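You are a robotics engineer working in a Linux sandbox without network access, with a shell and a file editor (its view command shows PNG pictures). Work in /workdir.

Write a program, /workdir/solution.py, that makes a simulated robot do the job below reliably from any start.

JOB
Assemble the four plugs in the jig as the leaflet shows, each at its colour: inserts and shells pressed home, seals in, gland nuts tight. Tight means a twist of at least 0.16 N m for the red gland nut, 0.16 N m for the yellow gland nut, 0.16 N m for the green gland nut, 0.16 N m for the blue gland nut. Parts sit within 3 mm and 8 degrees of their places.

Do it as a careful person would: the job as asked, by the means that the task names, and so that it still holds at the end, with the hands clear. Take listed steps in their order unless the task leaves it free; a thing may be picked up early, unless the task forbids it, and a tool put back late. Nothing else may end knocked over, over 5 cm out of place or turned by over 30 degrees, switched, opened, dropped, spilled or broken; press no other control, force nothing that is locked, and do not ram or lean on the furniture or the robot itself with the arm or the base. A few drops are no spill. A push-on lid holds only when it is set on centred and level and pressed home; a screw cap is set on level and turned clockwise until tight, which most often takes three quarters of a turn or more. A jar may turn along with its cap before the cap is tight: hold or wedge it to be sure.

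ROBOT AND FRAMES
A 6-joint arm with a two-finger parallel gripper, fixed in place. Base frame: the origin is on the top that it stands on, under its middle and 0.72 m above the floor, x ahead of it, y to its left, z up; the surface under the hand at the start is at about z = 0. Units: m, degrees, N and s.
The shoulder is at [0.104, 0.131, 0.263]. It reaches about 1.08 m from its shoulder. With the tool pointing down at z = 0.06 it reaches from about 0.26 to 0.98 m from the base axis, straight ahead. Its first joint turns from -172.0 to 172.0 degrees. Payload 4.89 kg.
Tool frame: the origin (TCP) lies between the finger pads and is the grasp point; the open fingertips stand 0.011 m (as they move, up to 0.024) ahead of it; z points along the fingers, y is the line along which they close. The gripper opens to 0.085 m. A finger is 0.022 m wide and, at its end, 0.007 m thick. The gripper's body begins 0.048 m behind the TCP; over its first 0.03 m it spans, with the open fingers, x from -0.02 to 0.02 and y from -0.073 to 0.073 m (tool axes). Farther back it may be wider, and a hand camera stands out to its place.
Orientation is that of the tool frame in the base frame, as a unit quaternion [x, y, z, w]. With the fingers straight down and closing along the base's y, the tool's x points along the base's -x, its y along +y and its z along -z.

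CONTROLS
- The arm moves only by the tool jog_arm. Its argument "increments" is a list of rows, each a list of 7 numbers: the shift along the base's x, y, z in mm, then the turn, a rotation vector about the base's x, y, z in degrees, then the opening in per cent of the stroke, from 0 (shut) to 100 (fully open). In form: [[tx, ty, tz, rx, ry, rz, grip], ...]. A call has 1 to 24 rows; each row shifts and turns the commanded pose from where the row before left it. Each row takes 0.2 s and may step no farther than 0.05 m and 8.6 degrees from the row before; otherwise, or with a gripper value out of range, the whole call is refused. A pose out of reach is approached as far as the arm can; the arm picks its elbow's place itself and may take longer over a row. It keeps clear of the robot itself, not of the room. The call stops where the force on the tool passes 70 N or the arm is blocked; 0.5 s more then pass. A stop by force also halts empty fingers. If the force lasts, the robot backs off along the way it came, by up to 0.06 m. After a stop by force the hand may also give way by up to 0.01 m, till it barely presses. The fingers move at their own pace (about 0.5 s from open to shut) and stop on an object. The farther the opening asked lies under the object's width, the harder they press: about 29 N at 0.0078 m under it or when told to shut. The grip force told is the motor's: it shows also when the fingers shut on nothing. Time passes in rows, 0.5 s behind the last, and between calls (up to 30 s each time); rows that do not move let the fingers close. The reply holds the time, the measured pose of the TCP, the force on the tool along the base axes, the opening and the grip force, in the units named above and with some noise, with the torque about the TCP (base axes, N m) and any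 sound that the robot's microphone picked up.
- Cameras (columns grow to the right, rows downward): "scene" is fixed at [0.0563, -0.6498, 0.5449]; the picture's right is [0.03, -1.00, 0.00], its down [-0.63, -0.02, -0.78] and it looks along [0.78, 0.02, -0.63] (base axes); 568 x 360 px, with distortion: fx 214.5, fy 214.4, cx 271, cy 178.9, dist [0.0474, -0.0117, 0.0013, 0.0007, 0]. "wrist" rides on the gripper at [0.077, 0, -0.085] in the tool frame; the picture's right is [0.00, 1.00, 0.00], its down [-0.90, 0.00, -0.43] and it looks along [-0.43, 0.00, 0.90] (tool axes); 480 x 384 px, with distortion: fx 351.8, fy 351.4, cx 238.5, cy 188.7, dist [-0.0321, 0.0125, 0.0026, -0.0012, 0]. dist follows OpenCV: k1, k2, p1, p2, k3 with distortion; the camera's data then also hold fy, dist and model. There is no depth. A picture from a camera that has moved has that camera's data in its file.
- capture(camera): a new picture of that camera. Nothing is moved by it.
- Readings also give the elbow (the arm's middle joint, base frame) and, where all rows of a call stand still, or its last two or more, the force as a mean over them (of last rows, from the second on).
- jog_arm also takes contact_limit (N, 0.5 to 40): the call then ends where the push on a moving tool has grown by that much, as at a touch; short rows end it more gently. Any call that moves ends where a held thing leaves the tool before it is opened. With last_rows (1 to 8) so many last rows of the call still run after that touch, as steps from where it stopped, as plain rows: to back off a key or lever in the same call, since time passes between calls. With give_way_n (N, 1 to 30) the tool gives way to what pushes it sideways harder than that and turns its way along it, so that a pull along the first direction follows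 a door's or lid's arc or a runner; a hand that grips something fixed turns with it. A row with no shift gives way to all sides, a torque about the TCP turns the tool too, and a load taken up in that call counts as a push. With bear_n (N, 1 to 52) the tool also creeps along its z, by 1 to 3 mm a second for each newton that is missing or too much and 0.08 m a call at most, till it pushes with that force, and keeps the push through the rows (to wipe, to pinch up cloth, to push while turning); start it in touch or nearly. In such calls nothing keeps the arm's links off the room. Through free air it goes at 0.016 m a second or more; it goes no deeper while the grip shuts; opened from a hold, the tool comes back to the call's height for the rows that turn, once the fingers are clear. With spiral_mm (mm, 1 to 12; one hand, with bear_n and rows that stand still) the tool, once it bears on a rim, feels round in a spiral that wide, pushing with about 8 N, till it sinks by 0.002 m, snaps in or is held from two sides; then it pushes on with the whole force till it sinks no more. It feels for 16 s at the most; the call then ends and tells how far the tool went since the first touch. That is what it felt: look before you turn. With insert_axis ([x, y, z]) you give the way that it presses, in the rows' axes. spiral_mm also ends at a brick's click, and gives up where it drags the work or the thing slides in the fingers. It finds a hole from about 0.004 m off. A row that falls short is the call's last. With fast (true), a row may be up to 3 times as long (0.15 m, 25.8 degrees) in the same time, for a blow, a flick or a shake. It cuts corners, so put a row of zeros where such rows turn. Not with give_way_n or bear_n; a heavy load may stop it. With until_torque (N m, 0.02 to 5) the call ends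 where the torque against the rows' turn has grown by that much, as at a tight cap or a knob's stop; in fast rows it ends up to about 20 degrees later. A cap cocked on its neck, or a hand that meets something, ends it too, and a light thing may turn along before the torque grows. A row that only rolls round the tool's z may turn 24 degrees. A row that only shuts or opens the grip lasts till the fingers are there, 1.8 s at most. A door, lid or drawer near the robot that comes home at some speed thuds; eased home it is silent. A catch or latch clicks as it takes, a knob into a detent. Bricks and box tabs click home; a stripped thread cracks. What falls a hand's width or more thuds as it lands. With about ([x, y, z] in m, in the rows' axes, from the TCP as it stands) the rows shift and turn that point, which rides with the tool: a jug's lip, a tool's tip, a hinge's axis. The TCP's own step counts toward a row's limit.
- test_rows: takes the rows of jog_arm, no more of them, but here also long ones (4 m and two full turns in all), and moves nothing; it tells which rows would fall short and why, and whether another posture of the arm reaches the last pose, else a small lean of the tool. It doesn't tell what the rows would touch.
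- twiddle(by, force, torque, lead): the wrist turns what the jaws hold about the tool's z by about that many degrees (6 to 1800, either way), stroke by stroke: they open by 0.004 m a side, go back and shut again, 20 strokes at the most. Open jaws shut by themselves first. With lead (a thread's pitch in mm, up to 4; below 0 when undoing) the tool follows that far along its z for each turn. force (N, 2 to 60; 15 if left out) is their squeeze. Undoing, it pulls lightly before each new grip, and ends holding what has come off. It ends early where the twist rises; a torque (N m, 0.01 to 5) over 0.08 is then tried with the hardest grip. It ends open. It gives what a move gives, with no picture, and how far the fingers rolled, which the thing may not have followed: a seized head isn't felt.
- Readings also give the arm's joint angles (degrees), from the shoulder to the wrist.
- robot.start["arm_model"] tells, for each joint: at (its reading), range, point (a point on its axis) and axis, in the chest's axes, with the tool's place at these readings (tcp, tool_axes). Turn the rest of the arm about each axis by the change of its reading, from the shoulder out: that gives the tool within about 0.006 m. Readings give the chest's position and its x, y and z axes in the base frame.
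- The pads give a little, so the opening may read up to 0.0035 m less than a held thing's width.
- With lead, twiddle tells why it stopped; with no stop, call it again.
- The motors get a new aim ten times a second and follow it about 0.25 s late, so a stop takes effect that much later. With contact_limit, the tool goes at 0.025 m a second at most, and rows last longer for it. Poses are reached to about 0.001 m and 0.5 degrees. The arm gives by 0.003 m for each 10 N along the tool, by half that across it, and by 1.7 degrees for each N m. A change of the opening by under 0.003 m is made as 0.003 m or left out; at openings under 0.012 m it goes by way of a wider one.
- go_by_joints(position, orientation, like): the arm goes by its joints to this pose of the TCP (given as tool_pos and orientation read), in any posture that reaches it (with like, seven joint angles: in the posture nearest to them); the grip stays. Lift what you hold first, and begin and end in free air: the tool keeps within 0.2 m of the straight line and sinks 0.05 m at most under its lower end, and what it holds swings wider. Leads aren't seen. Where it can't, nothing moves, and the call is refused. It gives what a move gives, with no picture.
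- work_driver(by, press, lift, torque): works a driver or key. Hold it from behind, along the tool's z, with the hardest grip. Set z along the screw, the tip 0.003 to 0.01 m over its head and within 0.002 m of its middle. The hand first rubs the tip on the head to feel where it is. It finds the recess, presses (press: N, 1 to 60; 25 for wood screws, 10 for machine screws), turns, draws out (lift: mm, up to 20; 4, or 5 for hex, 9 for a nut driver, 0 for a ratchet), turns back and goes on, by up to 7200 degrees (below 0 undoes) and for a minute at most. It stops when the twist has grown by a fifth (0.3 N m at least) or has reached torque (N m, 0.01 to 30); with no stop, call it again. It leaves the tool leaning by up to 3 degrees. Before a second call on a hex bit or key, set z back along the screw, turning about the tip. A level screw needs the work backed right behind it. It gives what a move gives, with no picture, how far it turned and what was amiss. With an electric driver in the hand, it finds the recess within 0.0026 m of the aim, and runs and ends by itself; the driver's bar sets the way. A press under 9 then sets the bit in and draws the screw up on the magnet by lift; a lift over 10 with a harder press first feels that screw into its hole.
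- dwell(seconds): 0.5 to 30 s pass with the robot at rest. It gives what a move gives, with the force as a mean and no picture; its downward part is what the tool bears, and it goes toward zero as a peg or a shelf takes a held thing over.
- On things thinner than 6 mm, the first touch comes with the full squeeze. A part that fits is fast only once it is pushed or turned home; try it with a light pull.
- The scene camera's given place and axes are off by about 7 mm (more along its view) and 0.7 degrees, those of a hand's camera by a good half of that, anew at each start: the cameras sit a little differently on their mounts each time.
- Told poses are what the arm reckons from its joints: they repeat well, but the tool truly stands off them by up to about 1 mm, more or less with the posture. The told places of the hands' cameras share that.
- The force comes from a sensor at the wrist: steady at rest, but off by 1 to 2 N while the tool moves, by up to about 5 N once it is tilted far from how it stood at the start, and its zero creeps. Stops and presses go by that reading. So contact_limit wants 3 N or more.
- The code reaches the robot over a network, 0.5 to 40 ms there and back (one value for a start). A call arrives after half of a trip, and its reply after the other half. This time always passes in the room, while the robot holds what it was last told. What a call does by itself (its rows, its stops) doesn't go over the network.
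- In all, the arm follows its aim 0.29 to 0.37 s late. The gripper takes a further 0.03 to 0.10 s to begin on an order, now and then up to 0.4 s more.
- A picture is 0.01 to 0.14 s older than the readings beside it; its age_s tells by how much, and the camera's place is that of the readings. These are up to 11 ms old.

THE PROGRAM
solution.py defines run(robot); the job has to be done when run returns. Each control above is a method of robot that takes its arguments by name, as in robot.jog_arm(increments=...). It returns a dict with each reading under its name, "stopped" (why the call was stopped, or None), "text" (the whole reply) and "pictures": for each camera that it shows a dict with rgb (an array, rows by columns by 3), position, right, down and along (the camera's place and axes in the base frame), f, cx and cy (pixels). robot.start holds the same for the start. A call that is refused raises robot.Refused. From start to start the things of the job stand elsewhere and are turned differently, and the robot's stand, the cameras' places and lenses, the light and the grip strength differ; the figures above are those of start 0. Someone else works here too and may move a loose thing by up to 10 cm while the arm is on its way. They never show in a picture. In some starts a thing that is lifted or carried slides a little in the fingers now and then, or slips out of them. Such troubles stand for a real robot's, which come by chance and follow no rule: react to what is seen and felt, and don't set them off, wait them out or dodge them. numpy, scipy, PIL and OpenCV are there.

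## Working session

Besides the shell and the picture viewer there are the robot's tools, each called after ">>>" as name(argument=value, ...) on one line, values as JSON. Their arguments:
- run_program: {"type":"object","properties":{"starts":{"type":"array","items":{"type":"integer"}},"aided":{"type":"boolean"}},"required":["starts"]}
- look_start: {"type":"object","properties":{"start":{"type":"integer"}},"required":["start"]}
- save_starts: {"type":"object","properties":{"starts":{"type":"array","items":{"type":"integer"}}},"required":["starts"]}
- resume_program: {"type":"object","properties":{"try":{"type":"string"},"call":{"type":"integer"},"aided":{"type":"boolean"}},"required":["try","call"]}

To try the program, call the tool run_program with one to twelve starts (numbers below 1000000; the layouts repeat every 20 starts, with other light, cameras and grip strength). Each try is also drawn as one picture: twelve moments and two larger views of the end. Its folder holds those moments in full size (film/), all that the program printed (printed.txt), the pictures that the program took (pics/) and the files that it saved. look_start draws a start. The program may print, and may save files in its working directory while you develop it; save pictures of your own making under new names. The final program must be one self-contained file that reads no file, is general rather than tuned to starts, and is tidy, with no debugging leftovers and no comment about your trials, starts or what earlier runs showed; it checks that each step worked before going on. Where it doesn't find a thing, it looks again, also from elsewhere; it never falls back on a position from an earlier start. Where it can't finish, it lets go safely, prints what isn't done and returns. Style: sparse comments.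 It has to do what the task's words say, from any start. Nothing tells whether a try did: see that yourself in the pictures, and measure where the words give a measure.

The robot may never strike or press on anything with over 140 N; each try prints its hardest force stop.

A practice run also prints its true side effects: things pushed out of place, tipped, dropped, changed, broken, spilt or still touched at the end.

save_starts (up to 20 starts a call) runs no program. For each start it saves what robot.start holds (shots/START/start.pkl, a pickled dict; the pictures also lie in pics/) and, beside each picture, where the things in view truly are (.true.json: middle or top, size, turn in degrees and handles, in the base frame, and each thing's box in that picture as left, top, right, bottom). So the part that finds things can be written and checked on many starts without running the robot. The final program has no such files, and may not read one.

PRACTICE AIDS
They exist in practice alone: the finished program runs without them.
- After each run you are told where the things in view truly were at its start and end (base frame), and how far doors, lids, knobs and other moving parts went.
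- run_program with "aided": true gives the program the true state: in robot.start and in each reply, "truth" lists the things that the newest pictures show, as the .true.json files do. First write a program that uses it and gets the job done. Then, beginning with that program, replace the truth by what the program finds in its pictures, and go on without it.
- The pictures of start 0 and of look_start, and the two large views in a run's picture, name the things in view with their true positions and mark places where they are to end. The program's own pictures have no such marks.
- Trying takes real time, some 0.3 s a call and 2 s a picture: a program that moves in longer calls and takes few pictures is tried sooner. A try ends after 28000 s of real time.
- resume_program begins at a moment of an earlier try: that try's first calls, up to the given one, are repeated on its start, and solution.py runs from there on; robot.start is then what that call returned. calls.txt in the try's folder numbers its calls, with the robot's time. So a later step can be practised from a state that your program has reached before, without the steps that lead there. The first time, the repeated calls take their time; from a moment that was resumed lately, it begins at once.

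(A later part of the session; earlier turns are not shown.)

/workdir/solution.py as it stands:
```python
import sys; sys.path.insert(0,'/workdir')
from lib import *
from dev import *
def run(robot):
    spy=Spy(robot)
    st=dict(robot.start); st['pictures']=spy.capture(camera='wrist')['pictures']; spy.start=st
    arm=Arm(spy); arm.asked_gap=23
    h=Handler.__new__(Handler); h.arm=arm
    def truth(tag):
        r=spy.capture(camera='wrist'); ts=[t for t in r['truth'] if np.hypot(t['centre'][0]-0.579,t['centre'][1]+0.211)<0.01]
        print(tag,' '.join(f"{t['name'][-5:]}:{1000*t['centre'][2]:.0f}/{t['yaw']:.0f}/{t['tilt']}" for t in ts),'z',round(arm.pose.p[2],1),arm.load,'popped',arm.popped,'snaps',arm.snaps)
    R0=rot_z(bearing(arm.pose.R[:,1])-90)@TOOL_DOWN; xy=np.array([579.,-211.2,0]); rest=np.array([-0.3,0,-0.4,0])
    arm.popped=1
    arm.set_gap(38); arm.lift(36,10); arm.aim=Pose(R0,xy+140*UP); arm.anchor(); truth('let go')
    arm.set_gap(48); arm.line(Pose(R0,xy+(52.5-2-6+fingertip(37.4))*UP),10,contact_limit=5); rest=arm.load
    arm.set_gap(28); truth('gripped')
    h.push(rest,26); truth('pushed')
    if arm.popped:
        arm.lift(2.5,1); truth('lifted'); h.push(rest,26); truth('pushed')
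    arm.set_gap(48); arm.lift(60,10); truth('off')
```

```bash
cd /workdir; ls; wc -l src/*.py; cat build.sh; cat dev_main.py; cat dev.py
```

```text
__pycache__
base.py
build.sh
dev.py
dev_main.py
ed.py
exp.py
lg.sh
lib.py
off.py
par.sh
pics
runs
shots
solution.py
src
start0
tmp
  103 src/10_head.py
  113 src/15_hand.py
   98 src/20_view.py
   98 src/30_jig.py
  113 src/40_parts.py
  235 src/45_fit.py
  144 src/50_bench.py
  199 src/60_arm.py
  104 src/70_stock.py
  120 src/75_grasp.py
  346 src/80_handling.py
  178 src/90_job.py
 1851 total
#!/bin/bash
# concatenates the sources; with no argument into lib.py (for offline work), with "final" into solution.py
cd /workdir
cat src/*.py > lib.py
if [ "$1" = final ]; then cp lib.py solution.py; fi
import sys; sys.path.insert(0,'/workdir')
import lib
from lib import *
from dev import *
def run(robot):
    t0=time.time(); spy=Spy(robot); watch(lib,spy)
    lib.print=lambda *a:(say('PRINT',*a),'not done' in str(a) and print(*a))
    try: lib.run(spy)
    except Exception: say(traceback.format_exc()); print(traceback.format_exc()[-600:])
    say('real',time.time()-t0,'cpu',time.process_time()); print('real',round(time.time()-t0),'cpu',round(time.process_time()),'calls',spy.n)
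"""Development wrapper: logs what the program does."""
import sys,pickle,time,traceback
import numpy as np
np.set_printoptions(precision=1,suppress=True,linewidth=170)
LOG=None
def say(*a):
    global LOG
    if LOG is None: LOG=open('log.txt','w')
    print(*a,file=LOG,flush=True)
class Spy:
    def __init__(s,robot):
        s.r=robot; s.start=robot.start; s.Refused=robot.Refused; s.last=robot.start; s.n=0; s.f=open('shots.pkl','wb'); s.tag=''; s.t0=time.time(); s.truth=robot.start.get('truth')
    def __getattr__(s,name):
        def call(**k):
            s.n+=1
            try: r=getattr(s.r,name)(**k)
            except s.Refused as e: say(s.n,name,'REFUSED',e); raise
            if name=='capture':
                s.truth=r.get('truth',s.truth)
                pickle.dump(dict(n=s.n,tag=s.tag,pictures=r['pictures'],truth=r.get('truth'),**{q:s.last[q] for q in('tool_pos','orientation','opening')}),s.f); s.f.flush()
                say(s.n,'capture',s.tag)
            elif name=='test_rows':
                if 'would fall short' in r: say(s.n,'test_rows short:',str(r['would fall short'])[:200])
            else:
                s.last=r
                std=('time','tool_pos','orientation','force','wrist_torque','opening','grasp_force','joint angles','elbow','joints allow','chest','mean force')
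                ex=' / '.join(l for l in r['text'].split('\n') if not l.startswith(std))
                say(s.n,f"t={r['time']:.0f}",name[:3],len(k.get('increments',[])),{a:b for a,b in k.items() if a not in('increments','like','position','orientation')} or '',np.array(r['tool_pos'])*1000,'F',r['force'],'T',r['wrist_torque'],'gap',round(r['opening']*1000,1),r['grasp_force'],'j6',r['joint angles'][-1],ex[:250])
            return r
        return call
def load(path):
    out=[]
    with open(path,'rb') as f:
        while True:
            try: out.append(pickle.load(f))
            except EOFError: return out
def short(x):
    import lib
    if isinstance(x,lib.Pose):
        return f"<{x.p[0]:.1f} {x.p[1]:.1f} {x.p[2]:.1f} tilt {lib.slant(x.axis):.1f} x@{lib.bearing(x.R[:,0]):.0f}>"
    if isinstance(x,(float,np.floating)): return f"{x:.2f}"
    if isinstance(x,(lib.Part,str,bool,np.bool_,int)) or x is None: return str(x)
    if isinstance(x,lib.Shape): return x.name
    if isinstance(x,tuple): return '('+', '.join(short(y) for y in x)+')'
    return '.'
def watch(lib,spy):
    """Logs entry and exit of the main steps."""
    import cv2,os
    def wrap(owner,name,after=None):
        f=getattr(owner,name,None)
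        if f is None: return
        def g(*a,**k):
            spy.tag=name; say('>>',name,*[short(x) for x in a[1:]],'call',spy.n)
            try: r=f(*a,**k)
            except lib.Trouble as e:
                say('!!',name,e)
                if name in('carry',) and 'no place' in str(e): dump(a[0])
                raise
            finally:
                if after:
                    try: after(*a)
                    except Exception as e: say('   (watch failed)',repr(e))
            if name=='reach' and r is None: dump(a[0],a[1])
            if r is not None and short(r)!='.': say('<<',name,short(r))
            return r
        setattr(owner,name,g)
    def dump(h,part=None):
        b=h.bench; P=lambda p:p and (p.R,p.p)
        pickle.dump(dict(jig=P(b.jig),block=P(b.block),carved=b.carved.astype('f2'),parts=[(P(p.pose),p.station) for p in b.parts],part=b.parts.index(part or h.pilot.held),aim=P(h.arm.aim),in_hand=P(h.pilot.in_hand),width=h.width),open(f'state_{spy.n}.pkl','wb')); say('== dumped',spy.n)
    def truth_of(part,pose):
        key={'gland nut':'nut'}.get(part.shape.name,part.shape.name)
        ts=[t for t in spy.truth or [] if t['name'].endswith(key) and (key=='seal' or t['name'].startswith(part.colour))]
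        if not ts or pose is None: return ''
        t=min(ts,key=lambda t:np.linalg.norm(np.array(t['centre'])*1000-pose.p))
        return f"err {pose.p-np.array(t['centre'])*1000} true tilt {t['tilt']}"+(f" dyaw {lib.wrap(lib.bearing(pose.R[:,0])-t['yaw'],180):.1f}" if key=='insert' and t['tilt']<10 else '')
    def ready(j): P=lambda p:(p.R,p.p); pickle.dump(dict(jig=P(j.bench.jig),mount=P(j.arm.mount),told=P(j.arm.told_mount)),open('meta2.pkl','wb')); say('== leaflet',j.bench.frame.to_local(j.bench.leaflet.p),j.bench.leaflet_half)
    wrap(lib.Job,'get_ready',ready)
    def located(s,part): say('== located',part,short(part.pose),truth_of(part,part.pose))
    def held(s):
        v,pose,q=s.debug; part=s.pilot.held; h=s.pilot.in_hand
        say('== in hand',h.p,f'lean {np.degrees(np.arctan2(h.axis[0],-h.axis[2])):.1f}',[float(x) for x in q],truth_of(part,pose))
        im=np.ascontiguousarray(np.clip(v.rgb[:,:,::-1]*1.2,0,255).astype(np.uint8))
        for p in v.project(pose.to_world(part.shape.edges(pose.to_local(v.camera.p))[0])): cv2.circle(im,(int(p[0]*16),int(p[1]*16)),10,(255,255,255),-1,cv2.LINE_AA,4)
        cv2.imwrite(f'hold_{spy.n:04d}.jpg',im)
    def taken(s,*a):
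        for p in s.parts:
            if p.pose is None or lib.slant(p.pose.axis)>10: say('== stock',p,short(p.pose))
    wrap(lib.Stock,'locate',located); wrap(lib.Stock,'take',taken); wrap(lib.Handler,'check_hold',held)
    def moved(s,part,view): say('== hover',part,round(float(lib.likeness(part.shape,part.colour,part.pose,s.masked([view],part))),2),truth_of(part,part.pose))
    wrap(lib.Stock,'has_moved',moved)
    for n in('reach','nudge','pick','carry','set_down','fit','feed','press','let_go','push','put_away'): wrap(lib.Handler,n)
    for n in('tighten','run_down','wring'): wrap(lib.Wrench,n)
    for n in('move_on','recover','install','fasten','take_off'): wrap(lib.Job,n)
```

```bash
cd /workdir; cat src/10_head.py src/15_hand.py src/60_arm.py
```

```text
"""Assembles four plugs in their jig: inserts, shells, seals, gland nuts. Lengths are in mm."""
import contextlib
import copy
import itertools
import re

import cv2
import numpy as np
from scipy import ndimage
from scipy.optimize import least_squares
from scipy.spatial.transform import Rotation

COLOURS = ("red", "yellow", "green", "blue")
UP = np.array([0.0, 0.0, 1.0])
TOOL_DOWN = np.diag([-1.0, 1.0, -1.0])

JIG_HALF = (148.0, 35.5)
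JIG_HEIGHT = 26.0
STATIONS = (-111.0, -37.0, 37.0, 111.0)
PATCH_Y, PATCH_HALF = -29.4, (17.0, 5.5)
PIN_X = 9.5
BLOCK_HALF, BLOCK_HEIGHT = 62.0, 24.0
LEAFLET_HALF, LEAFLET_HEIGHT, LEAFLET_SLOPE = 210.0, 275.0, 2.0


class Trouble(Exception):
    """A step did not work out."""


def turn(axis, degrees):
    """Rotation matrices about an axis; broadcasts over the angles."""
    axis = np.asarray(axis, float)
    vec = np.radians(np.asarray(degrees, float))[..., None] * axis / np.linalg.norm(axis, axis=-1, keepdims=True)
    return Rotation.from_rotvec(vec.reshape(-1, 3)).as_matrix().reshape(vec.shape[:-1] + (3, 3))


def rot_z(degrees):
    return turn(UP, degrees)


def rot_y(degrees):
    return turn([0, 1, 0], degrees)


def from_rotvec(degrees):
    return Rotation.from_rotvec(degrees, degrees=True).as_matrix()


def to_rotvec(R):
    return Rotation.from_matrix(R).as_rotvec(degrees=True)


def unit(v):
    return v / np.maximum(np.linalg.norm(v, axis=-1, keepdims=True), 1e-9)


def wrap(degrees, period=360.0):
    return (degrees + period / 2) % period - period / 2


def bearing(v):
    return np.degrees(np.arctan2(v[..., 1], v[..., 0]))


def slant(v):
    """Angle between a direction and the vertical."""
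    return np.degrees(np.arccos(np.clip(v[..., 2], -1, 1)))


def ramp(x, zero, one):
    return np.clip((x - zero) / (one - zero), 0, 1)


def first(item):
    return item[0]


def grid(*axes):
    return np.stack(np.meshgrid(*axes, indexing="ij"), -1).reshape(-1, len(axes)).astype(float)


class Pose:
    def __init__(self, R, p):
        self.R, self.p = np.asarray(R, float), np.asarray(p, float)

    def __matmul__(self, other):
        return Pose(self.R @ other.R, self.R @ other.p + self.p)

    def inverse(self):
        return Pose(self.R.T, -self.R.T @ self.p)

    def to_world(self, points):
        return np.asarray(points, float) @ self.R.T + self.p

    def to_local(self, points):
        return (np.asarray(points, float) - self.p) @ self.R

    def shifted(self, by):
        return Pose(self.R, self.p + by)

    @property
    def axis(self):
        return self.R[:, 2]


# ---------------------------------------------------------------- the robot's build

SHOULDER = np.array([60.0, 0.0, 263.0])
UPPER_ARM, FOREARM, SIDE_STEP, WRIST_LINK, HAND_LENGTH = 425.0, 392.0, 133.0, 100.0, 242.0
PLATE_CENTRE, PLATE_HALF = np.array([0.0, -30.0, 87.0]), np.array([153.0, 187.0, 19.0])
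# The first joint's limit at the camera mast, by the slope of the upper arm.
MAST_SLOPES, MAST_HEADINGS = (30, 50, 64, 72, 78, 88, 98, 108, 120), (-127, -115, -107.5, -107.5, -113, -113, -105.5, -105.5, -112)
MAX_ROLL = 170.0
FULL_GAP = 85.0


def from_plate(points):
    """Distance from the plate that carries the arm and overhangs the bench."""
    return np.linalg.norm(np.maximum(np.abs(points - PLATE_CENTRE) - PLATE_HALF, 0), axis=-1)


def fingertip(gap):
    """How far the fingertips stand ahead of the TCP."""
    return np.sqrt(57.15 ** 2 - ((gap - 11) / 2) ** 2) - 32.85


def finger_sections(gap):
    """Cross-sections of one finger from its tip back: (z, half width, inner y, outer y)."""
    tip, inner = fingertip(gap), gap / 2
    return np.array([(tip, 11, inner, inner + 7.5), (tip - 12, 11, inner, inner + 7.5),
                     (tip - 15, 11, inner, inner + 11.5), (tip - 34, 13.5, inner, inner + 16),
                     (tip - 42, 15, inner, inner + 29), (-48, 20, 0.7 * inner, max(inner + 32, 58)),
                     (-72, 20, 0.7 * inner, max(inner + 32, 64))])


def finger_outline(gap):
    z, half, inner, outer = finger_sections(gap).T
    return np.array([[np.c_[sx * half, sy * y, z] for sx, y in ((-1, inner), (1, inner), (1, outer), (-1, outer))]
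                     for sy in (-1, 1)]).transpose(0, 2, 1, 3)


def hand_points(gap):
    """Points on the fingers, the gripper's body and its camera, in the tool frame."""
    sections = finger_sections(gap)
    points = []
    for back in (0, 6, 12, 16, 25, 34, 42, 52, 64, 78, 90):
        z = sections[0, 0] - back
        half, inner, outer = (np.interp(-z, -sections[:, 0], sections[:, i]) for i in (1, 2, 3))
        across = np.linspace(inner, outer, 2 + int((outer - inner) / 14))
        points.append(grid(np.linspace(-half, half, 5 if back == 0 else 3), np.r_[across, -across], [z]))
    ring = rot_z(np.arange(0, 360, 30))[:, :, 0] * 42
    points += [ring - z * UP for z in (74, 100, 130, 160, 190)]
    points += [grid([-20, 0, 20], [-14, 0, 14], [-48]), grid([-62, -48], [-25, 0, 25], [-66, -118]),
               grid([62, 84, 106], [-46, -23, 0, 23, 46], [-66, -104])]
    return np.concatenate(points)


class Posture:
    """The arm's joints for one or many tool poses."""

    def __init__(self, R, p):
        z = R[..., 2]
        self.wrist = p - HAND_LENGTH * z
        flat = self.wrist - SHOULDER
        radius = np.hypot(flat[..., 0], flat[..., 1])
        self.heading = bearing(flat) - np.degrees(np.arcsin(np.minimum(SIDE_STEP / radius, 1)))
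        frame = rot_z(self.heading)
        ahead, self.left = frame[..., 0], frame[..., 1]
        self.out = unit(np.cross(z, self.left))
        self.roll = np.degrees(np.arctan2((R[..., 1] * self.out).sum(-1), -(R[..., 0] * self.out).sum(-1)))
        self.knuckle = self.wrist - WRIST_LINK * self.out - SIDE_STEP * self.left
        span = self.knuckle - SHOULDER
        length = np.linalg.norm(span, axis=-1)
        bend = np.arccos(np.clip((UPPER_ARM ** 2 + length ** 2 - FOREARM ** 2) / (2 * UPPER_ARM * length), -1, 1))
        rise = np.arctan2(span[..., 2], (span * ahead).sum(-1)) + bend
        self.elbow = SHOULDER + UPPER_ARM * (np.cos(rise)[..., None] * ahead + np.sin(rise)[..., None] * UP)
        fold = (unit(self.knuckle - self.elbow) * -self.out).sum(-1)
        from_mast = self.heading - np.interp(np.degrees(rise), MAST_SLOPES, MAST_HEADINGS)
        self.strain = ramp(length, 770, 810) + ramp(length, 220, 155) + ramp(radius, 260, 190) + 0.5 * ramp(from_mast, 4, 0)
        self.in_reach = ((length < 810) & (length > 155) & (radius > 190) & (from_mast > 0) & (self.heading < 100)
                         & (np.abs(self.roll) <= MAX_ROLL) & (np.abs((z * self.left).sum(-1)) < 0.83) & (fold < 0.3))

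    def links(self):
        """Centres of balls of radius 60 that cover the forearm and the wrist."""
        forearm = [self.elbow + t * (self.knuckle - self.elbow) for t in (0, 0.25, 0.5, 0.7, 0.85, 1)]
        return np.stack(forearm + [self.knuckle + y * self.left for y in (65, SIDE_STEP)] + [self.wrist], -2)


def rolled(z, p, roll):
    """The orientations with this finger direction and this angle of the last joint."""
    out = Posture(np.stack([z, z, z], -1), p).out
    x = (turn(z, roll) @ -out[..., None])[..., 0]
    return np.stack([x, np.cross(z, x), z], -1)


def straight(a, b, step=45.0, step_degrees=8.0):
    spin = to_rotvec(b.R @ a.R.T)
    count = int(max(1, np.ceil(np.linalg.norm(b.p - a.p) / step), np.ceil(np.linalg.norm(spin) / step_degrees)))
    return [Pose(from_rotvec(spin * t) @ a.R, a.p + t * (b.p - a.p)) for t in np.arange(1, count + 1) / count]


def swing(a, b):
    """Poses on an arc round the arm's base, along which the last joint stays in its range."""
    ends = []
    for pose in (a, b):
        flat = pose.p - SHOULDER
        ends.append(np.r_[bearing(flat), np.hypot(*flat[:2]), pose.p[2], pose.axis @ rot_z(bearing(flat)), Posture(pose.R, pose.p).roll])
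    for count in range(1, 120):
        v = ends[0] + np.linspace(0, 1, count + 1)[:, None] * (ends[1] - ends[0])
        frames = rot_z(v[:, 0])
        p = frames[:, :, 0] * v[:, 1:2] + v[:, 2:3] * UP + SHOULDER * [1, 1, 0]
        R = rolled(unit((frames @ v[:, 3:6, None])[..., 0]), p, v[:, 6])
        spins = np.linalg.norm(to_rotvec(R[1:] @ R[:-1].transpose(0, 2, 1)), axis=1)
        if np.linalg.norm(np.diff(p, axis=0), axis=1).max() < 48 and spins.max() < 8.4 and count > abs(v[-1, 6] - v[0, 6]) / 30:
            return [Pose(*pose) for pose in zip(R[1:], p[1:])]
    raise Trouble("no way between two poses")


# ---------------------------------------------------------------- moving and looking

class Arm:
    """Keeps track of the commanded pose, which the rows of jog_arm build on."""

    def __init__(self, robot):
        self.robot = robot
        self.reply = robot.start
        self.aim, self.aim_known = self.pose, False
        self.asked_gap = self.gap
        self.snaps = self.popped = 0
        self.told_mount = self.mount = self.pose.inverse() @ told_camera(robot.start["pictures"]["wrist"])
        self.bench_tint = None

    @property
    def pose(self):
        return Pose(Rotation.from_quat(self.reply["orientation"]).as_matrix(), 1000 * np.array(self.reply["tool_pos"]))

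    @property
    def gap(self):
        return 1000 * self.reply["opening"]

    @property
    def load(self):
        """The force on the tool, and the torque about the vertical."""
        return np.r_[self.reply["force"], self.reply["wrist_torque"][2]]

    @property
    def roll(self):
        return Posture(self.aim.R, self.aim.p).roll

    def note(self, reply):
        """Keeps a reply, and count of the push fits heard to snap in and of those that have popped out."""
        self.reply = reply
        for sound in re.findall("snap|pop", "".join(re.findall("heard:.*", reply["text"]))):
            self.snaps += sound == "snap"
            self.popped = max(self.popped + (1 if sound == "pop" else -1), 0)

    def rows(self, poses):
        grip = float(np.clip(100 * self.asked_gap / FULL_GAP, 0, 100))
        return [[*(b.p - a.p).tolist(), *to_rotvec(b.R @ a.R.T).tolist(), grip] for a, b in zip([self.aim] + poses, poses)]

    def follow(self, poses, **options):
        """Runs through the poses; tells whether the call ran to its end."""
        for begin in range(0, len(poses), 24):
            chunk = poses[begin:begin + 24]
            self.note(self.robot.jog_arm(increments=self.rows(chunk), **options))
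            start, self.aim = self.aim, chunk[-1]
            if self.reply["stopped"] and "contact_limit" in options:
                way = unit(self.aim.p - start.p)
                self.aim, self.aim_known = Pose(self.aim.R, start.p + way * (way @ (self.pose.p - start.p))), False
                return False
            if self.reply["stopped"] or "fall short" in self.reply["text"]:
                self.aim, self.aim_known = self.pose, False
                return False
        return True

    def line(self, goal, step=45.0, **options):
        return self.follow(straight(self.aim, goal, step), **options)

    def lift(self, by, step=45.0, **options):
        return self.line(self.aim.shifted(by * UP), step, **options)

    def steer(self, point, goal):
        """Moves by what a point of the tool measurably lacks to its goal; the joints' play is not chased."""
        lack = goal - self.pose.to_world(point)
        lack[:2] = unit(lack[:2]) * max(np.linalg.norm(lack[:2]) - 0.4, 0)
        if np.linalg.norm(lack) > 0.15:
            self.line(self.aim.shifted(lack), 10, contact_limit=5)

    def set_gap(self, gap):
        self.asked_gap = gap
        self.follow([self.aim] * 2)

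    def anchor(self):
        """Makes the commanded pose exactly known again; the hand has to be in free air."""
        if self.aim_known and np.linalg.norm(self.aim.p - self.pose.p) < 1.3 and np.linalg.norm(to_rotvec(self.aim.R @ self.pose.R.T)) < 0.8:
            return
        try:
            self.note(self.robot.go_by_joints(position=(self.aim.p / 1000).tolist(), like=list(self.reply["joint angles"]),
                                              orientation=Rotation.from_matrix(self.aim.R).as_quat().tolist()))
            self.aim_known = True
        except self.robot.Refused:
            self.aim = self.pose

    def can_follow(self, poses):
        spread = [poses[i] for i in np.unique(np.linspace(len(poses) - 1, 0, min(len(poses), 24)).round().astype(int))]
        try:
            return "would fall short" not in self.robot.test_rows(increments=self.rows(spread))
        except self.robot.Refused:
            return True

    def picture(self, mask_fingers=True):
        picture = self.robot.capture(camera="wrist")["pictures"]["wrist"]
        tool = Pose(told_camera(picture).R @ self.told_mount.R.T, self.pose.p)
        view = View(picture, tool @ self.mount, self.bench_tint)
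        view.tool = tool
        fingers = finger_outline(self.gap) if mask_fingers else []
        return view.without([tool.to_world(np.concatenate(piece)) for finger in fingers for piece in zip(finger, finger[1:])])


def stack(poses):
    return np.array([pose.R for pose in poses]), np.array([pose.p for pose in poses])


class Pilot:
    """Finds free ways over the bench and places to look from."""

    def __init__(self, arm, bench):
        self.arm, self.bench = arm, bench
        self.held, self.in_hand = None, None

    def outline(self, gap):
        points = hand_points(gap)
        return np.r_[points, self.in_hand.to_world(self.held.shape.hull[::4])] if self.held else points

    def ways(self, a, b):
        """Ways between two poses: direct, over the top, and round by the front of the bench."""
        frame = self.bench.frame
        routes = [[]]
        for front in (np.inf, 90, -60):
            for height in (85, 100, 115, 130, 145, 170, 210, 250, 295):
                sides = []
                for end in (a, b):
                    x, y, z = frame.to_local(end.p)
                    sides.append([Pose(end.R, frame.to_world(p)) for p in ((x, y, max(z, min(height, 145))), (x, min(y, front), max(z, height)))])
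                if front == np.inf and height < 200:
                    routes += [sides[0][1:], sides[1][1:]]
                routes.append(sides[0] + sides[1][::-1])
        for route in routes:
            stops = [a] + route + [b]
            yield [pose for s, t in zip(stops, stops[1:]) if np.abs(s.p - t.p).max() + np.abs(s.R - t.R).max() > 1e-6 for pose in swing(s, t)]

    def way_to(self, goal, gap):
        points = self.outline(gap)
        start = self.arm.aim
        ends = self.bench.room(*stack([start, goal]), points)
        tight, refusals = [], 0
        for way in self.ways(start, goal):
            if not way:
                return [goal]
            R, p = stack([pose for s, t in zip([start] + way, way) for pose in straight(s, t, 16, 4)])
            travelled = [np.linalg.norm((p - end.p)[:, :2], axis=1) + 2 * np.linalg.norm(to_rotvec(R @ end.R.T), axis=1) for end in (start, goal)]
            room = self.bench.room(R, p - np.minimum(np.min(travelled, 0) / 5, 12)[:, None] * UP, points)
            allowed = np.min([end - 1.5 + 0.1 * t for end, t in zip(ends, travelled)], 0)
            if (room >= np.minimum(allowed, 15)).all():
                if self.arm.can_follow(way):
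                    return way
                refusals += 1
                if refusals == 3:
                    return None
            elif (room >= np.minimum(allowed, 5)).all():
                tight.append(way)
        return next((way for way in tight[:3] if self.arm.can_follow(way)), None)

    def go(self, goal, gap=None):
        """Travels to the goal; tells whether there was a way."""
        arm = self.arm
        way = self.way_to(goal, arm.gap if gap is None else max(gap, arm.gap))
        if way is None:
            return False
        if gap is not None:
            arm.asked_gap = gap
        if not arm.follow(way + [goal]):
            raise Trouble("the arm was stopped on its way: " + str(arm.reply["stopped"]))
        arm.anchor()
        return True

    def look(self, target, distance, slant_wanted=22.0, azimuth=None, unlike=()):
        """A picture of a point from the handiest free place, or None."""
        arm = self.arm
        options = grid(np.arange(0, 360, 15), [8, 22, 32, 42, 52, 62], [1, 1.25, 1.6])
        azimuths, slants, farther = options.T
        sight = arm.mount.R @ unit(np.array([0, -0.1, 1]))
        R = rot_z(azimuths) @ rot_y(np.degrees(np.arctan2(-sight[0], sight[2])) - slants) @ TOOL_DOWN
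        rays = R @ sight
        p = target - rays * (distance * farther)[:, None] - R @ arm.mount.p
        cost = np.abs(slants - slant_wanted) / 10 + 6 * (farther - 1) + effort(arm.aim, R, p) / 2 + 2 * Posture(R, p).strain
        if azimuth is not None:
            cost += np.abs(wrap(azimuths - azimuth)) / 8
        for view in unlike:
            cost += 10 * ramp(np.degrees(np.arccos(np.clip(rays @ unit(target - view.camera.p), -1, 1))), 42, 10)
        cost[self.bench.room(R, p - 10 * UP, self.outline(FULL_GAP)) < 15] = np.inf
        cost[~Posture(R, p).in_reach] = np.inf
        for best in np.argsort(cost)[:6]:
            if np.isfinite(cost[best]) and self.go(Pose(R[best], p[best]), FULL_GAP):
                view = arm.picture()
                self.bench.carve([view])
                return view
        return None


def effort(start, R, p):
    """Roughly the seconds that the arm takes from a pose to others."""
    roll = np.abs(Posture(R, p).roll - Posture(start.R, start.p).roll)
    lean = np.degrees(np.arccos(np.clip(R[..., 2] @ start.axis, -1, 1)))
    return np.maximum(np.hypot(roll, lean) / 42, np.linalg.norm(p - start.p, axis=-1) / 240)
```

```bash
cd /workdir; cat src/75_grasp.py src/90_job.py
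```

```text
# ---------------------------------------------------------------- choosing grasps

# Where the pads take a part: (height on its axis, width there, offset across the pad, depth behind the fingertip, cost).
HOLDS = {
    INSERT: [(7.5, 31, 0, 4.2, 0), (8, 31, 7, 3, 0.6), (8, 31, -7, 3, 0.6), (-0.6, 37, 0, 6, 0.8), (-0.6, 37, 5, 4.5, 1.1), (-0.6, 37, -5, 4.5, 1.1)],
    SHELL: [(-7, 37.4, 0, 6, 0), (-2, 37.4, 0, 6, 0.2)],
    SEAL: [(4.5, 13, 0, 3, 0), (0, 13, 0, 4, 0.1), (1, 13, 6, 3.5, 0.4), (1, 13, -6, 3.5, 0.4), (5, 13, 7.5, 2.5, 1), (5, 13, -7.5, 2.5, 1)],
    NUT: [(0, 27.8, 0, 6, 0), (2, 27.8, 0, 4, 0.2), (0, 27.8, 6, 5, 0.5), (0, 27.8, -6, 5, 0.5)]}
RESTING_TILTS = {INSERT: (48, 142), SHELL: (0, 90), SEAL: (0, 90), NUT: (0, 90)}
HOME_HEIGHT = {INSERT: 3.0, SHELL: 26.5, SEAL: 49.5, NUT: 50.7}
# How far above its home a part may be let go.
RISES = {INSERT: (1, 5, 9), SHELL: (0,), SEAL: (0, 3), NUT: (6.3,)}
FINGER_PLAY = 6.0
REGRASP_COST = 6.0


class Grasps:
    """Tool poses in a part's frame, closing across its axis."""

    def __init__(self, shape, pose):
        up = pose.R[2]
        phase = bearing(up) if slant(up) > 20 else 0.0
        spin, lean, index = grid(phase + np.arange(0, 360, 15), np.arange(-170, 181, 10), range(len(HOLDS[shape]))).T
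        height, width, across, depth, cost = np.array(HOLDS[shape], float)[index.astype(int)].T
        R = rot_z(spin) @ rot_y(lean) @ TOOL_DOWN
        contact = np.c_[across, 0 * across, fingertip(width) - depth]
        p = height[:, None] * UP - (R @ contact[..., None])[..., 0]
        keep = np.ones(len(R), bool)
        if shape is INSERT:
            corners = (grid([-11, 11], [0], [0, -30]) + fingertip(31) * UP) @ R.transpose(0, 2, 1) + p[:, None]
            keep = (width > 31) | (corners[..., 2].min(1) > 2.4)
        self.R, self.p, self.width, self.contact = R[keep], p[keep], width[keep], contact[keep]
        self.plain = ((lean == 0) & (index == 0))[keep]
        self.cost = cost[keep] + 0.3 * ~self.plain


class Planner:
    """Plans how a part gets to its station, by way of rests on the bench where one grasp will not do."""

    def __init__(self, bench, part, station):
        self.bench, self.part = bench, part
        shape = part.shape
        self.grasps = grasps = Grasps(shape, part.pose)
        homes = list(itertools.product(range(0, 360, 180 if shape is INSERT else 15), RISES[shape]))
        self.places = [station @ Pose(rot_z(spin), (HOME_HEIGHT[shape] + rise) * UP) for spin, rise in homes]
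        self.values = np.array([0.1 * (rise - RISES[shape][0]) for _, rise in homes])
        self.homes = len(homes)
        self.pick_costs = self.costs([part.pose], grasps.R, grasps.p, grasps.width)[0] + grasps.cost
        usable = grasps.plain | (shape is INSERT)
        self.put_costs = np.full((self.homes, len(usable)), np.inf)
        self.put_costs[:, usable] = self.costs(self.places, grasps.R[usable], grasps.p[usable], grasps.width[usable])
        if self.totals().min() > REGRASP_COST:
            self.add_rests()

    def costs(self, places, R, p, widths):
        """How awkward each grasp is at each place; infinite where the hand does not fit."""
        place_R, place_p = stack(places)
        tool_R, tool_p = place_R[:, None] @ R, p @ place_R.transpose(0, 2, 1) + place_p[:, None]
        tilt, incline = slant(-tool_R[..., 2]), np.abs(90 - slant(tool_R[..., 1]))
        costs = np.full(tilt.shape, np.inf)
        for width in np.unique(widths):
            chosen = np.argwhere((tilt < 72) & (incline < 26) & (widths == width))
            for i, j in (batch.T for batch in np.array_split(chosen, len(chosen) // 1500 + 1) if len(batch)):
                room = self.bench.room(tool_R[i, j], tool_p[i, j], hand_points(width + FINGER_PLAY), self.part)
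                posture = Posture(tool_R[i, j], tool_p[i, j])
                cost = 2.5 * ramp(room, 7, 1) + (tilt[i, j] / 38) ** 2 + incline[i, j] / 10 + 2 * posture.strain + ramp(np.abs(posture.roll), 155, 170)
                costs[i, j] = np.where(room > 1, cost, np.inf)
        return costs

    def totals(self):
        return self.pick_costs + (self.put_costs + self.values[:, None]).min(0)

    def add_rests(self):
        if len(self.places) > self.homes:
            return
        shape, grasps, spot = self.part.shape, self.grasps, self.bench.work_spot(self.part)
        rests, extras = [], []
        for tilt in RESTING_TILTS[shape]:
            rolls = {0: [0], 48: [90, 270], 142: [90, 270]}.get(tilt, range(0, 360, 30))
            for heading, roll, drop in itertools.product(range(0, 360, 30), rolls, (0, 2, 4) if tilt == 0 else (0,)):
                R = rot_z(heading) @ rot_y(tilt) @ rot_z(roll)
                rests.append(Pose(R, spot + (drop - (shape.hull @ R.T)[:, 2].min()) * UP))
                extras.append(0.6 * drop + 3 * sum(R[:, 2] @ earlier.axis > 0.9 for earlier in self.part.rests))
        costs = self.costs(rests, grasps.R, grasps.p, grasps.width)
        onward = finish = (self.put_costs + self.values[:, None]).min(0)
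        for _ in range(3):
            values = REGRASP_COST + np.array(extras) + (costs + grasps.cost + onward).min(1)
            onward = np.minimum(finish, (costs + values[:, None]).min(0))
        self.places += rests
        self.values, self.put_costs = np.r_[self.values, values], np.r_[self.put_costs, costs]

    def picks(self, hand):
        """Grasps in the order of merit, each unlike those before it: (tool pose, width, contact point)."""
        grasps = self.grasps
        R, p = self.part.pose.R @ grasps.R, self.part.pose.to_world(grasps.p)
        fresh = np.ones(len(R), bool)
        for attempt in range(14):
            if attempt == 6 or not np.isfinite(self.totals()[fresh]).any():
                self.add_rests()
            totals = np.where(fresh, self.totals() + effort(hand, R, p) / 12, np.inf)
            best = totals.argmin()
            if np.isfinite(totals[best]):
                fresh &= (R * R[best]).sum((1, 2)) < 1 + 2 * np.cos(np.radians(24))
                yield Pose(R[best], p[best]), grasps.width[best], grasps.contact[best]

    def puts(self, hand, in_hand, width):
        """Places for the part as it now sits in the hand, best first: (pose, whether it is the station)."""
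        grasp = in_hand.inverse()
        tried = set()
        for _ in range(2):
            costs = self.costs(self.places, grasp.R[None], grasp.p[None], np.array([width]))[:, 0] + self.values
            costs += effort(hand, *stack([place @ grasp for place in self.places])) / 8
            if self.part.shape is not INSERT and slant(-grasp.axis) > 6:
                costs[:self.homes] = np.inf
            for best in [i for i in np.argsort(costs) if i not in tried and np.isfinite(costs[i])][:6]:
                tried.add(best)
                yield self.places[best], best < self.homes
            self.add_rests()


# ---------------------------------------------------------------- the job

STEPS = (INSERT, SHELL, SEAL, NUT)


class Job:
    def __init__(self, robot):
        self.robot = robot
        self.arm = Arm(robot)
        self.pilot = self.bench = self.stock = self.handler = None
        self.stations = {}
        self.done = {colour: 0 for colour in COLOURS}

    def jig_guesses(self):
        for _ in range(2):
            scene = self.robot.capture(camera="scene")["pictures"]["scene"]
            for view in (View(scene, told_camera(scene)), None):
                for _, jig in spot_jig(view or self.arm.picture(), (250, -100), 850, 6)[:2]:
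                    yield jig

    def measure_jig(self, jig):
        """Looks at the jig from all round; that also tells how the hand's camera truly sits."""
        arm = self.arm
        self.pilot = Pilot(arm, Bench(jig))
        here = jig.to_local(arm.aim.p)
        if here[1] > 40:
            arm.line(Pose(arm.aim.R, jig.to_world([0.6 * here[0], 40, here[2]])))
        view = self.pilot.look(jig.p, 330, azimuth=bearing(jig.R[:, 1]))
        found = spot_jig(view, jig.p, 300, 3) if view else []
        if not found:
            raise Trouble("the jig is not there")
        jig = self.pilot.bench.jig = found[0][1]
        arm.bench_tint = view.bench_tint
        views, heading = [view], bearing(-arm.aim.R[:, 0]) + arm.roll
        for roll, slant_wanted in [(-135, 22), (-80, 42), (-45, 22), (45, 22), (90, 42), (135, 22)][::-1 if arm.roll > 0 else 1]:
            views += filter(None, [self.pilot.look(jig.p, 270, slant_wanted, heading - roll)])
        jig, arm.mount = calibrate(views, jig, arm.mount)
        return jig, views

    def get_ready(self):
        for guess in self.jig_guesses():
            try:
                jig, views = self.measure_jig(guess)
                break
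            except Trouble as trouble:
                print(f"Looking for the jig again: {trouble}.")
        else:
            raise Trouble("the jig was not found")
        self.bench = self.pilot.bench = Bench(jig)
        self.bench.carve(views)
        self.stations = {colour: jig @ Pose(np.eye(3), [STATIONS[i], 0, 0]) for colour, i in station_colours(views, jig).items()}
        self.stock = Stock(self.pilot)
        self.handler = Handler(self.stock)
        self.stock.take(views)

    def choose(self, shape, colour):
        """The part that goes on a plug next, or is on it already."""
        stock = self.stock
        fitting = [part for part in stock.parts if part.shape is shape and part.colour in (colour, "black") and part.station in (None, colour)]
        if set(stock.missing()) - stock.unfound or all(part.pose is None for part in fitting):
            stock.take()
        found = [part for part in fitting if part.pose is not None]
        if not found:
            raise Trouble(f"the {fitting[0]} was not found")
        return min(found, key=lambda part: (part.station is None, part.tries, np.linalg.norm(part.centre - self.stations[colour].p)))

    def move_on(self, part, colour):
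        """Takes a part one stage nearer to its plug; tells whether it snapped home there."""
        handler = self.handler
        self.stock.locate(part)
        planner = Planner(self.bench, part, self.stations[colour])
        grasp = handler.reach(part, planner)
        if grasp is None:
            handler.nudge(part)
            raise Trouble(f"there was no room to take the {part}")
        if self.stock.has_moved(part, self.arm.picture()):
            raise Trouble(f"the {part} has moved")
        handler.pick(part, grasp)
        place, is_home = handler.carry(planner)
        if not is_home:
            part.rests.append(place)
            handler.set_down(place)
            return False
        snaps = self.arm.snaps
        handler.fit(place)
        handler.let_go(ENTRY[part.shape] + 15)
        part.station = colour
        self.stock.put(part, Pose(place.R, self.stations[colour].p + HOME_HEIGHT[part.shape] * UP))
        return self.arm.snaps == snaps + 1 and not self.arm.popped and part.shape in (INSERT, SHELL)

    def feel(self, part, force, highest):
        """Presses on a part of a plug; returns how far above its place it stands."""
        height = self.handler.press(part, force)
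        if not -2.5 < height < highest:
            part.station = None
            self.stock.put(part, None)
            raise Trouble(f"the {part} does not sit on its plug")
        return height

    def take_off(self, part, height):
        """Lifts a part that sits askew off its plug, for a fresh start."""
        self.stock.put(part, part.pose.shifted(height * UP))
        grasp = self.handler.reach(part, Planner(self.bench, part, self.stations[part.station]))
        if grasp is not None:
            self.handler.pick(part, grasp)
            part.station = None

    def fasten(self, nut):
        arm, height, home, passed = self.arm, RISES[NUT][0], nut.pose, 0
        for _ in range(7):
            self.stock.put(nut, home.shifted(height * UP))
            try:
                twist = Wrench(self.handler, nut).tighten()
            except Trouble as trouble:
                twist = 0.0
                self.recover(trouble)
            self.stock.put(nut, home)
            snaps = arm.snaps
            height = self.feel(nut, 32, 11)
            passed = passed + 1 if twist > TIGHT and height < 1.4 and arm.snaps == snaps else 0
            if passed > 2 * bool(arm.popped):
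                arm.popped = 0
                return
        raise Trouble(f"the {nut} does not come tight")

    def install(self, shape, colour):
        part, snapped = self.choose(shape, colour), False
        part.tries += 1
        for _ in range(5):
            if part.station is None:
                snapped = self.move_on(part, colour)
        if part.station is None:
            raise Trouble(f"could not turn the {part} upright")
        if shape is NUT:
            self.fasten(part)
        elif not snapped:
            height = self.feel(part, 12 if shape is SEAL else 32, 25)
            if height > 1.5:
                self.take_off(part, height)
                raise Trouble(f"the {part} did not go home")
        self.done[colour] += 1

    def recover(self, trouble):
        """Gets the hand empty and into free air."""
        print(f"Trouble: {trouble}.")
        arm, pilot = self.arm, self.pilot
        for _ in range(3):
            if pilot.held and self.handler.is_holding():
                arm.lift(15, 10, contact_limit=10)
                with contextlib.suppress(Trouble):
                    self.handler.put_away()
        pilot.held = None
        arm.set_gap(min(arm.gap + 8, FULL_GAP))
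        lowest = arm.aim.to_world(hand_points(arm.gap))[:, 2].min()
        arm.lift(max(110 - lowest, 1), 10, contact_limit=12)

    def assemble(self):
        self.get_ready()
        for stage, shape in enumerate(STEPS):
            for colour in list(np.repeat(COLOURS, 2)) * 4:
                if self.done[colour] == stage:
                    try:
                        self.install(shape, colour)
                    except (Trouble, self.robot.Refused) as trouble:
                        self.recover(trouble)
        self.arm.lift(60, 10, contact_limit=12)


def run(robot):
    job = Job(robot)
    try:
        job.assemble()
    except (Trouble, robot.Refused) as trouble:
        print(f"Stopped: {trouble}.")
    for colour, count in job.done.items():
        print(f"{colour} plug:", "not done: " + ", ".join(shape.name for shape in STEPS[count:]) if count < len(STEPS) else "assembled")
```

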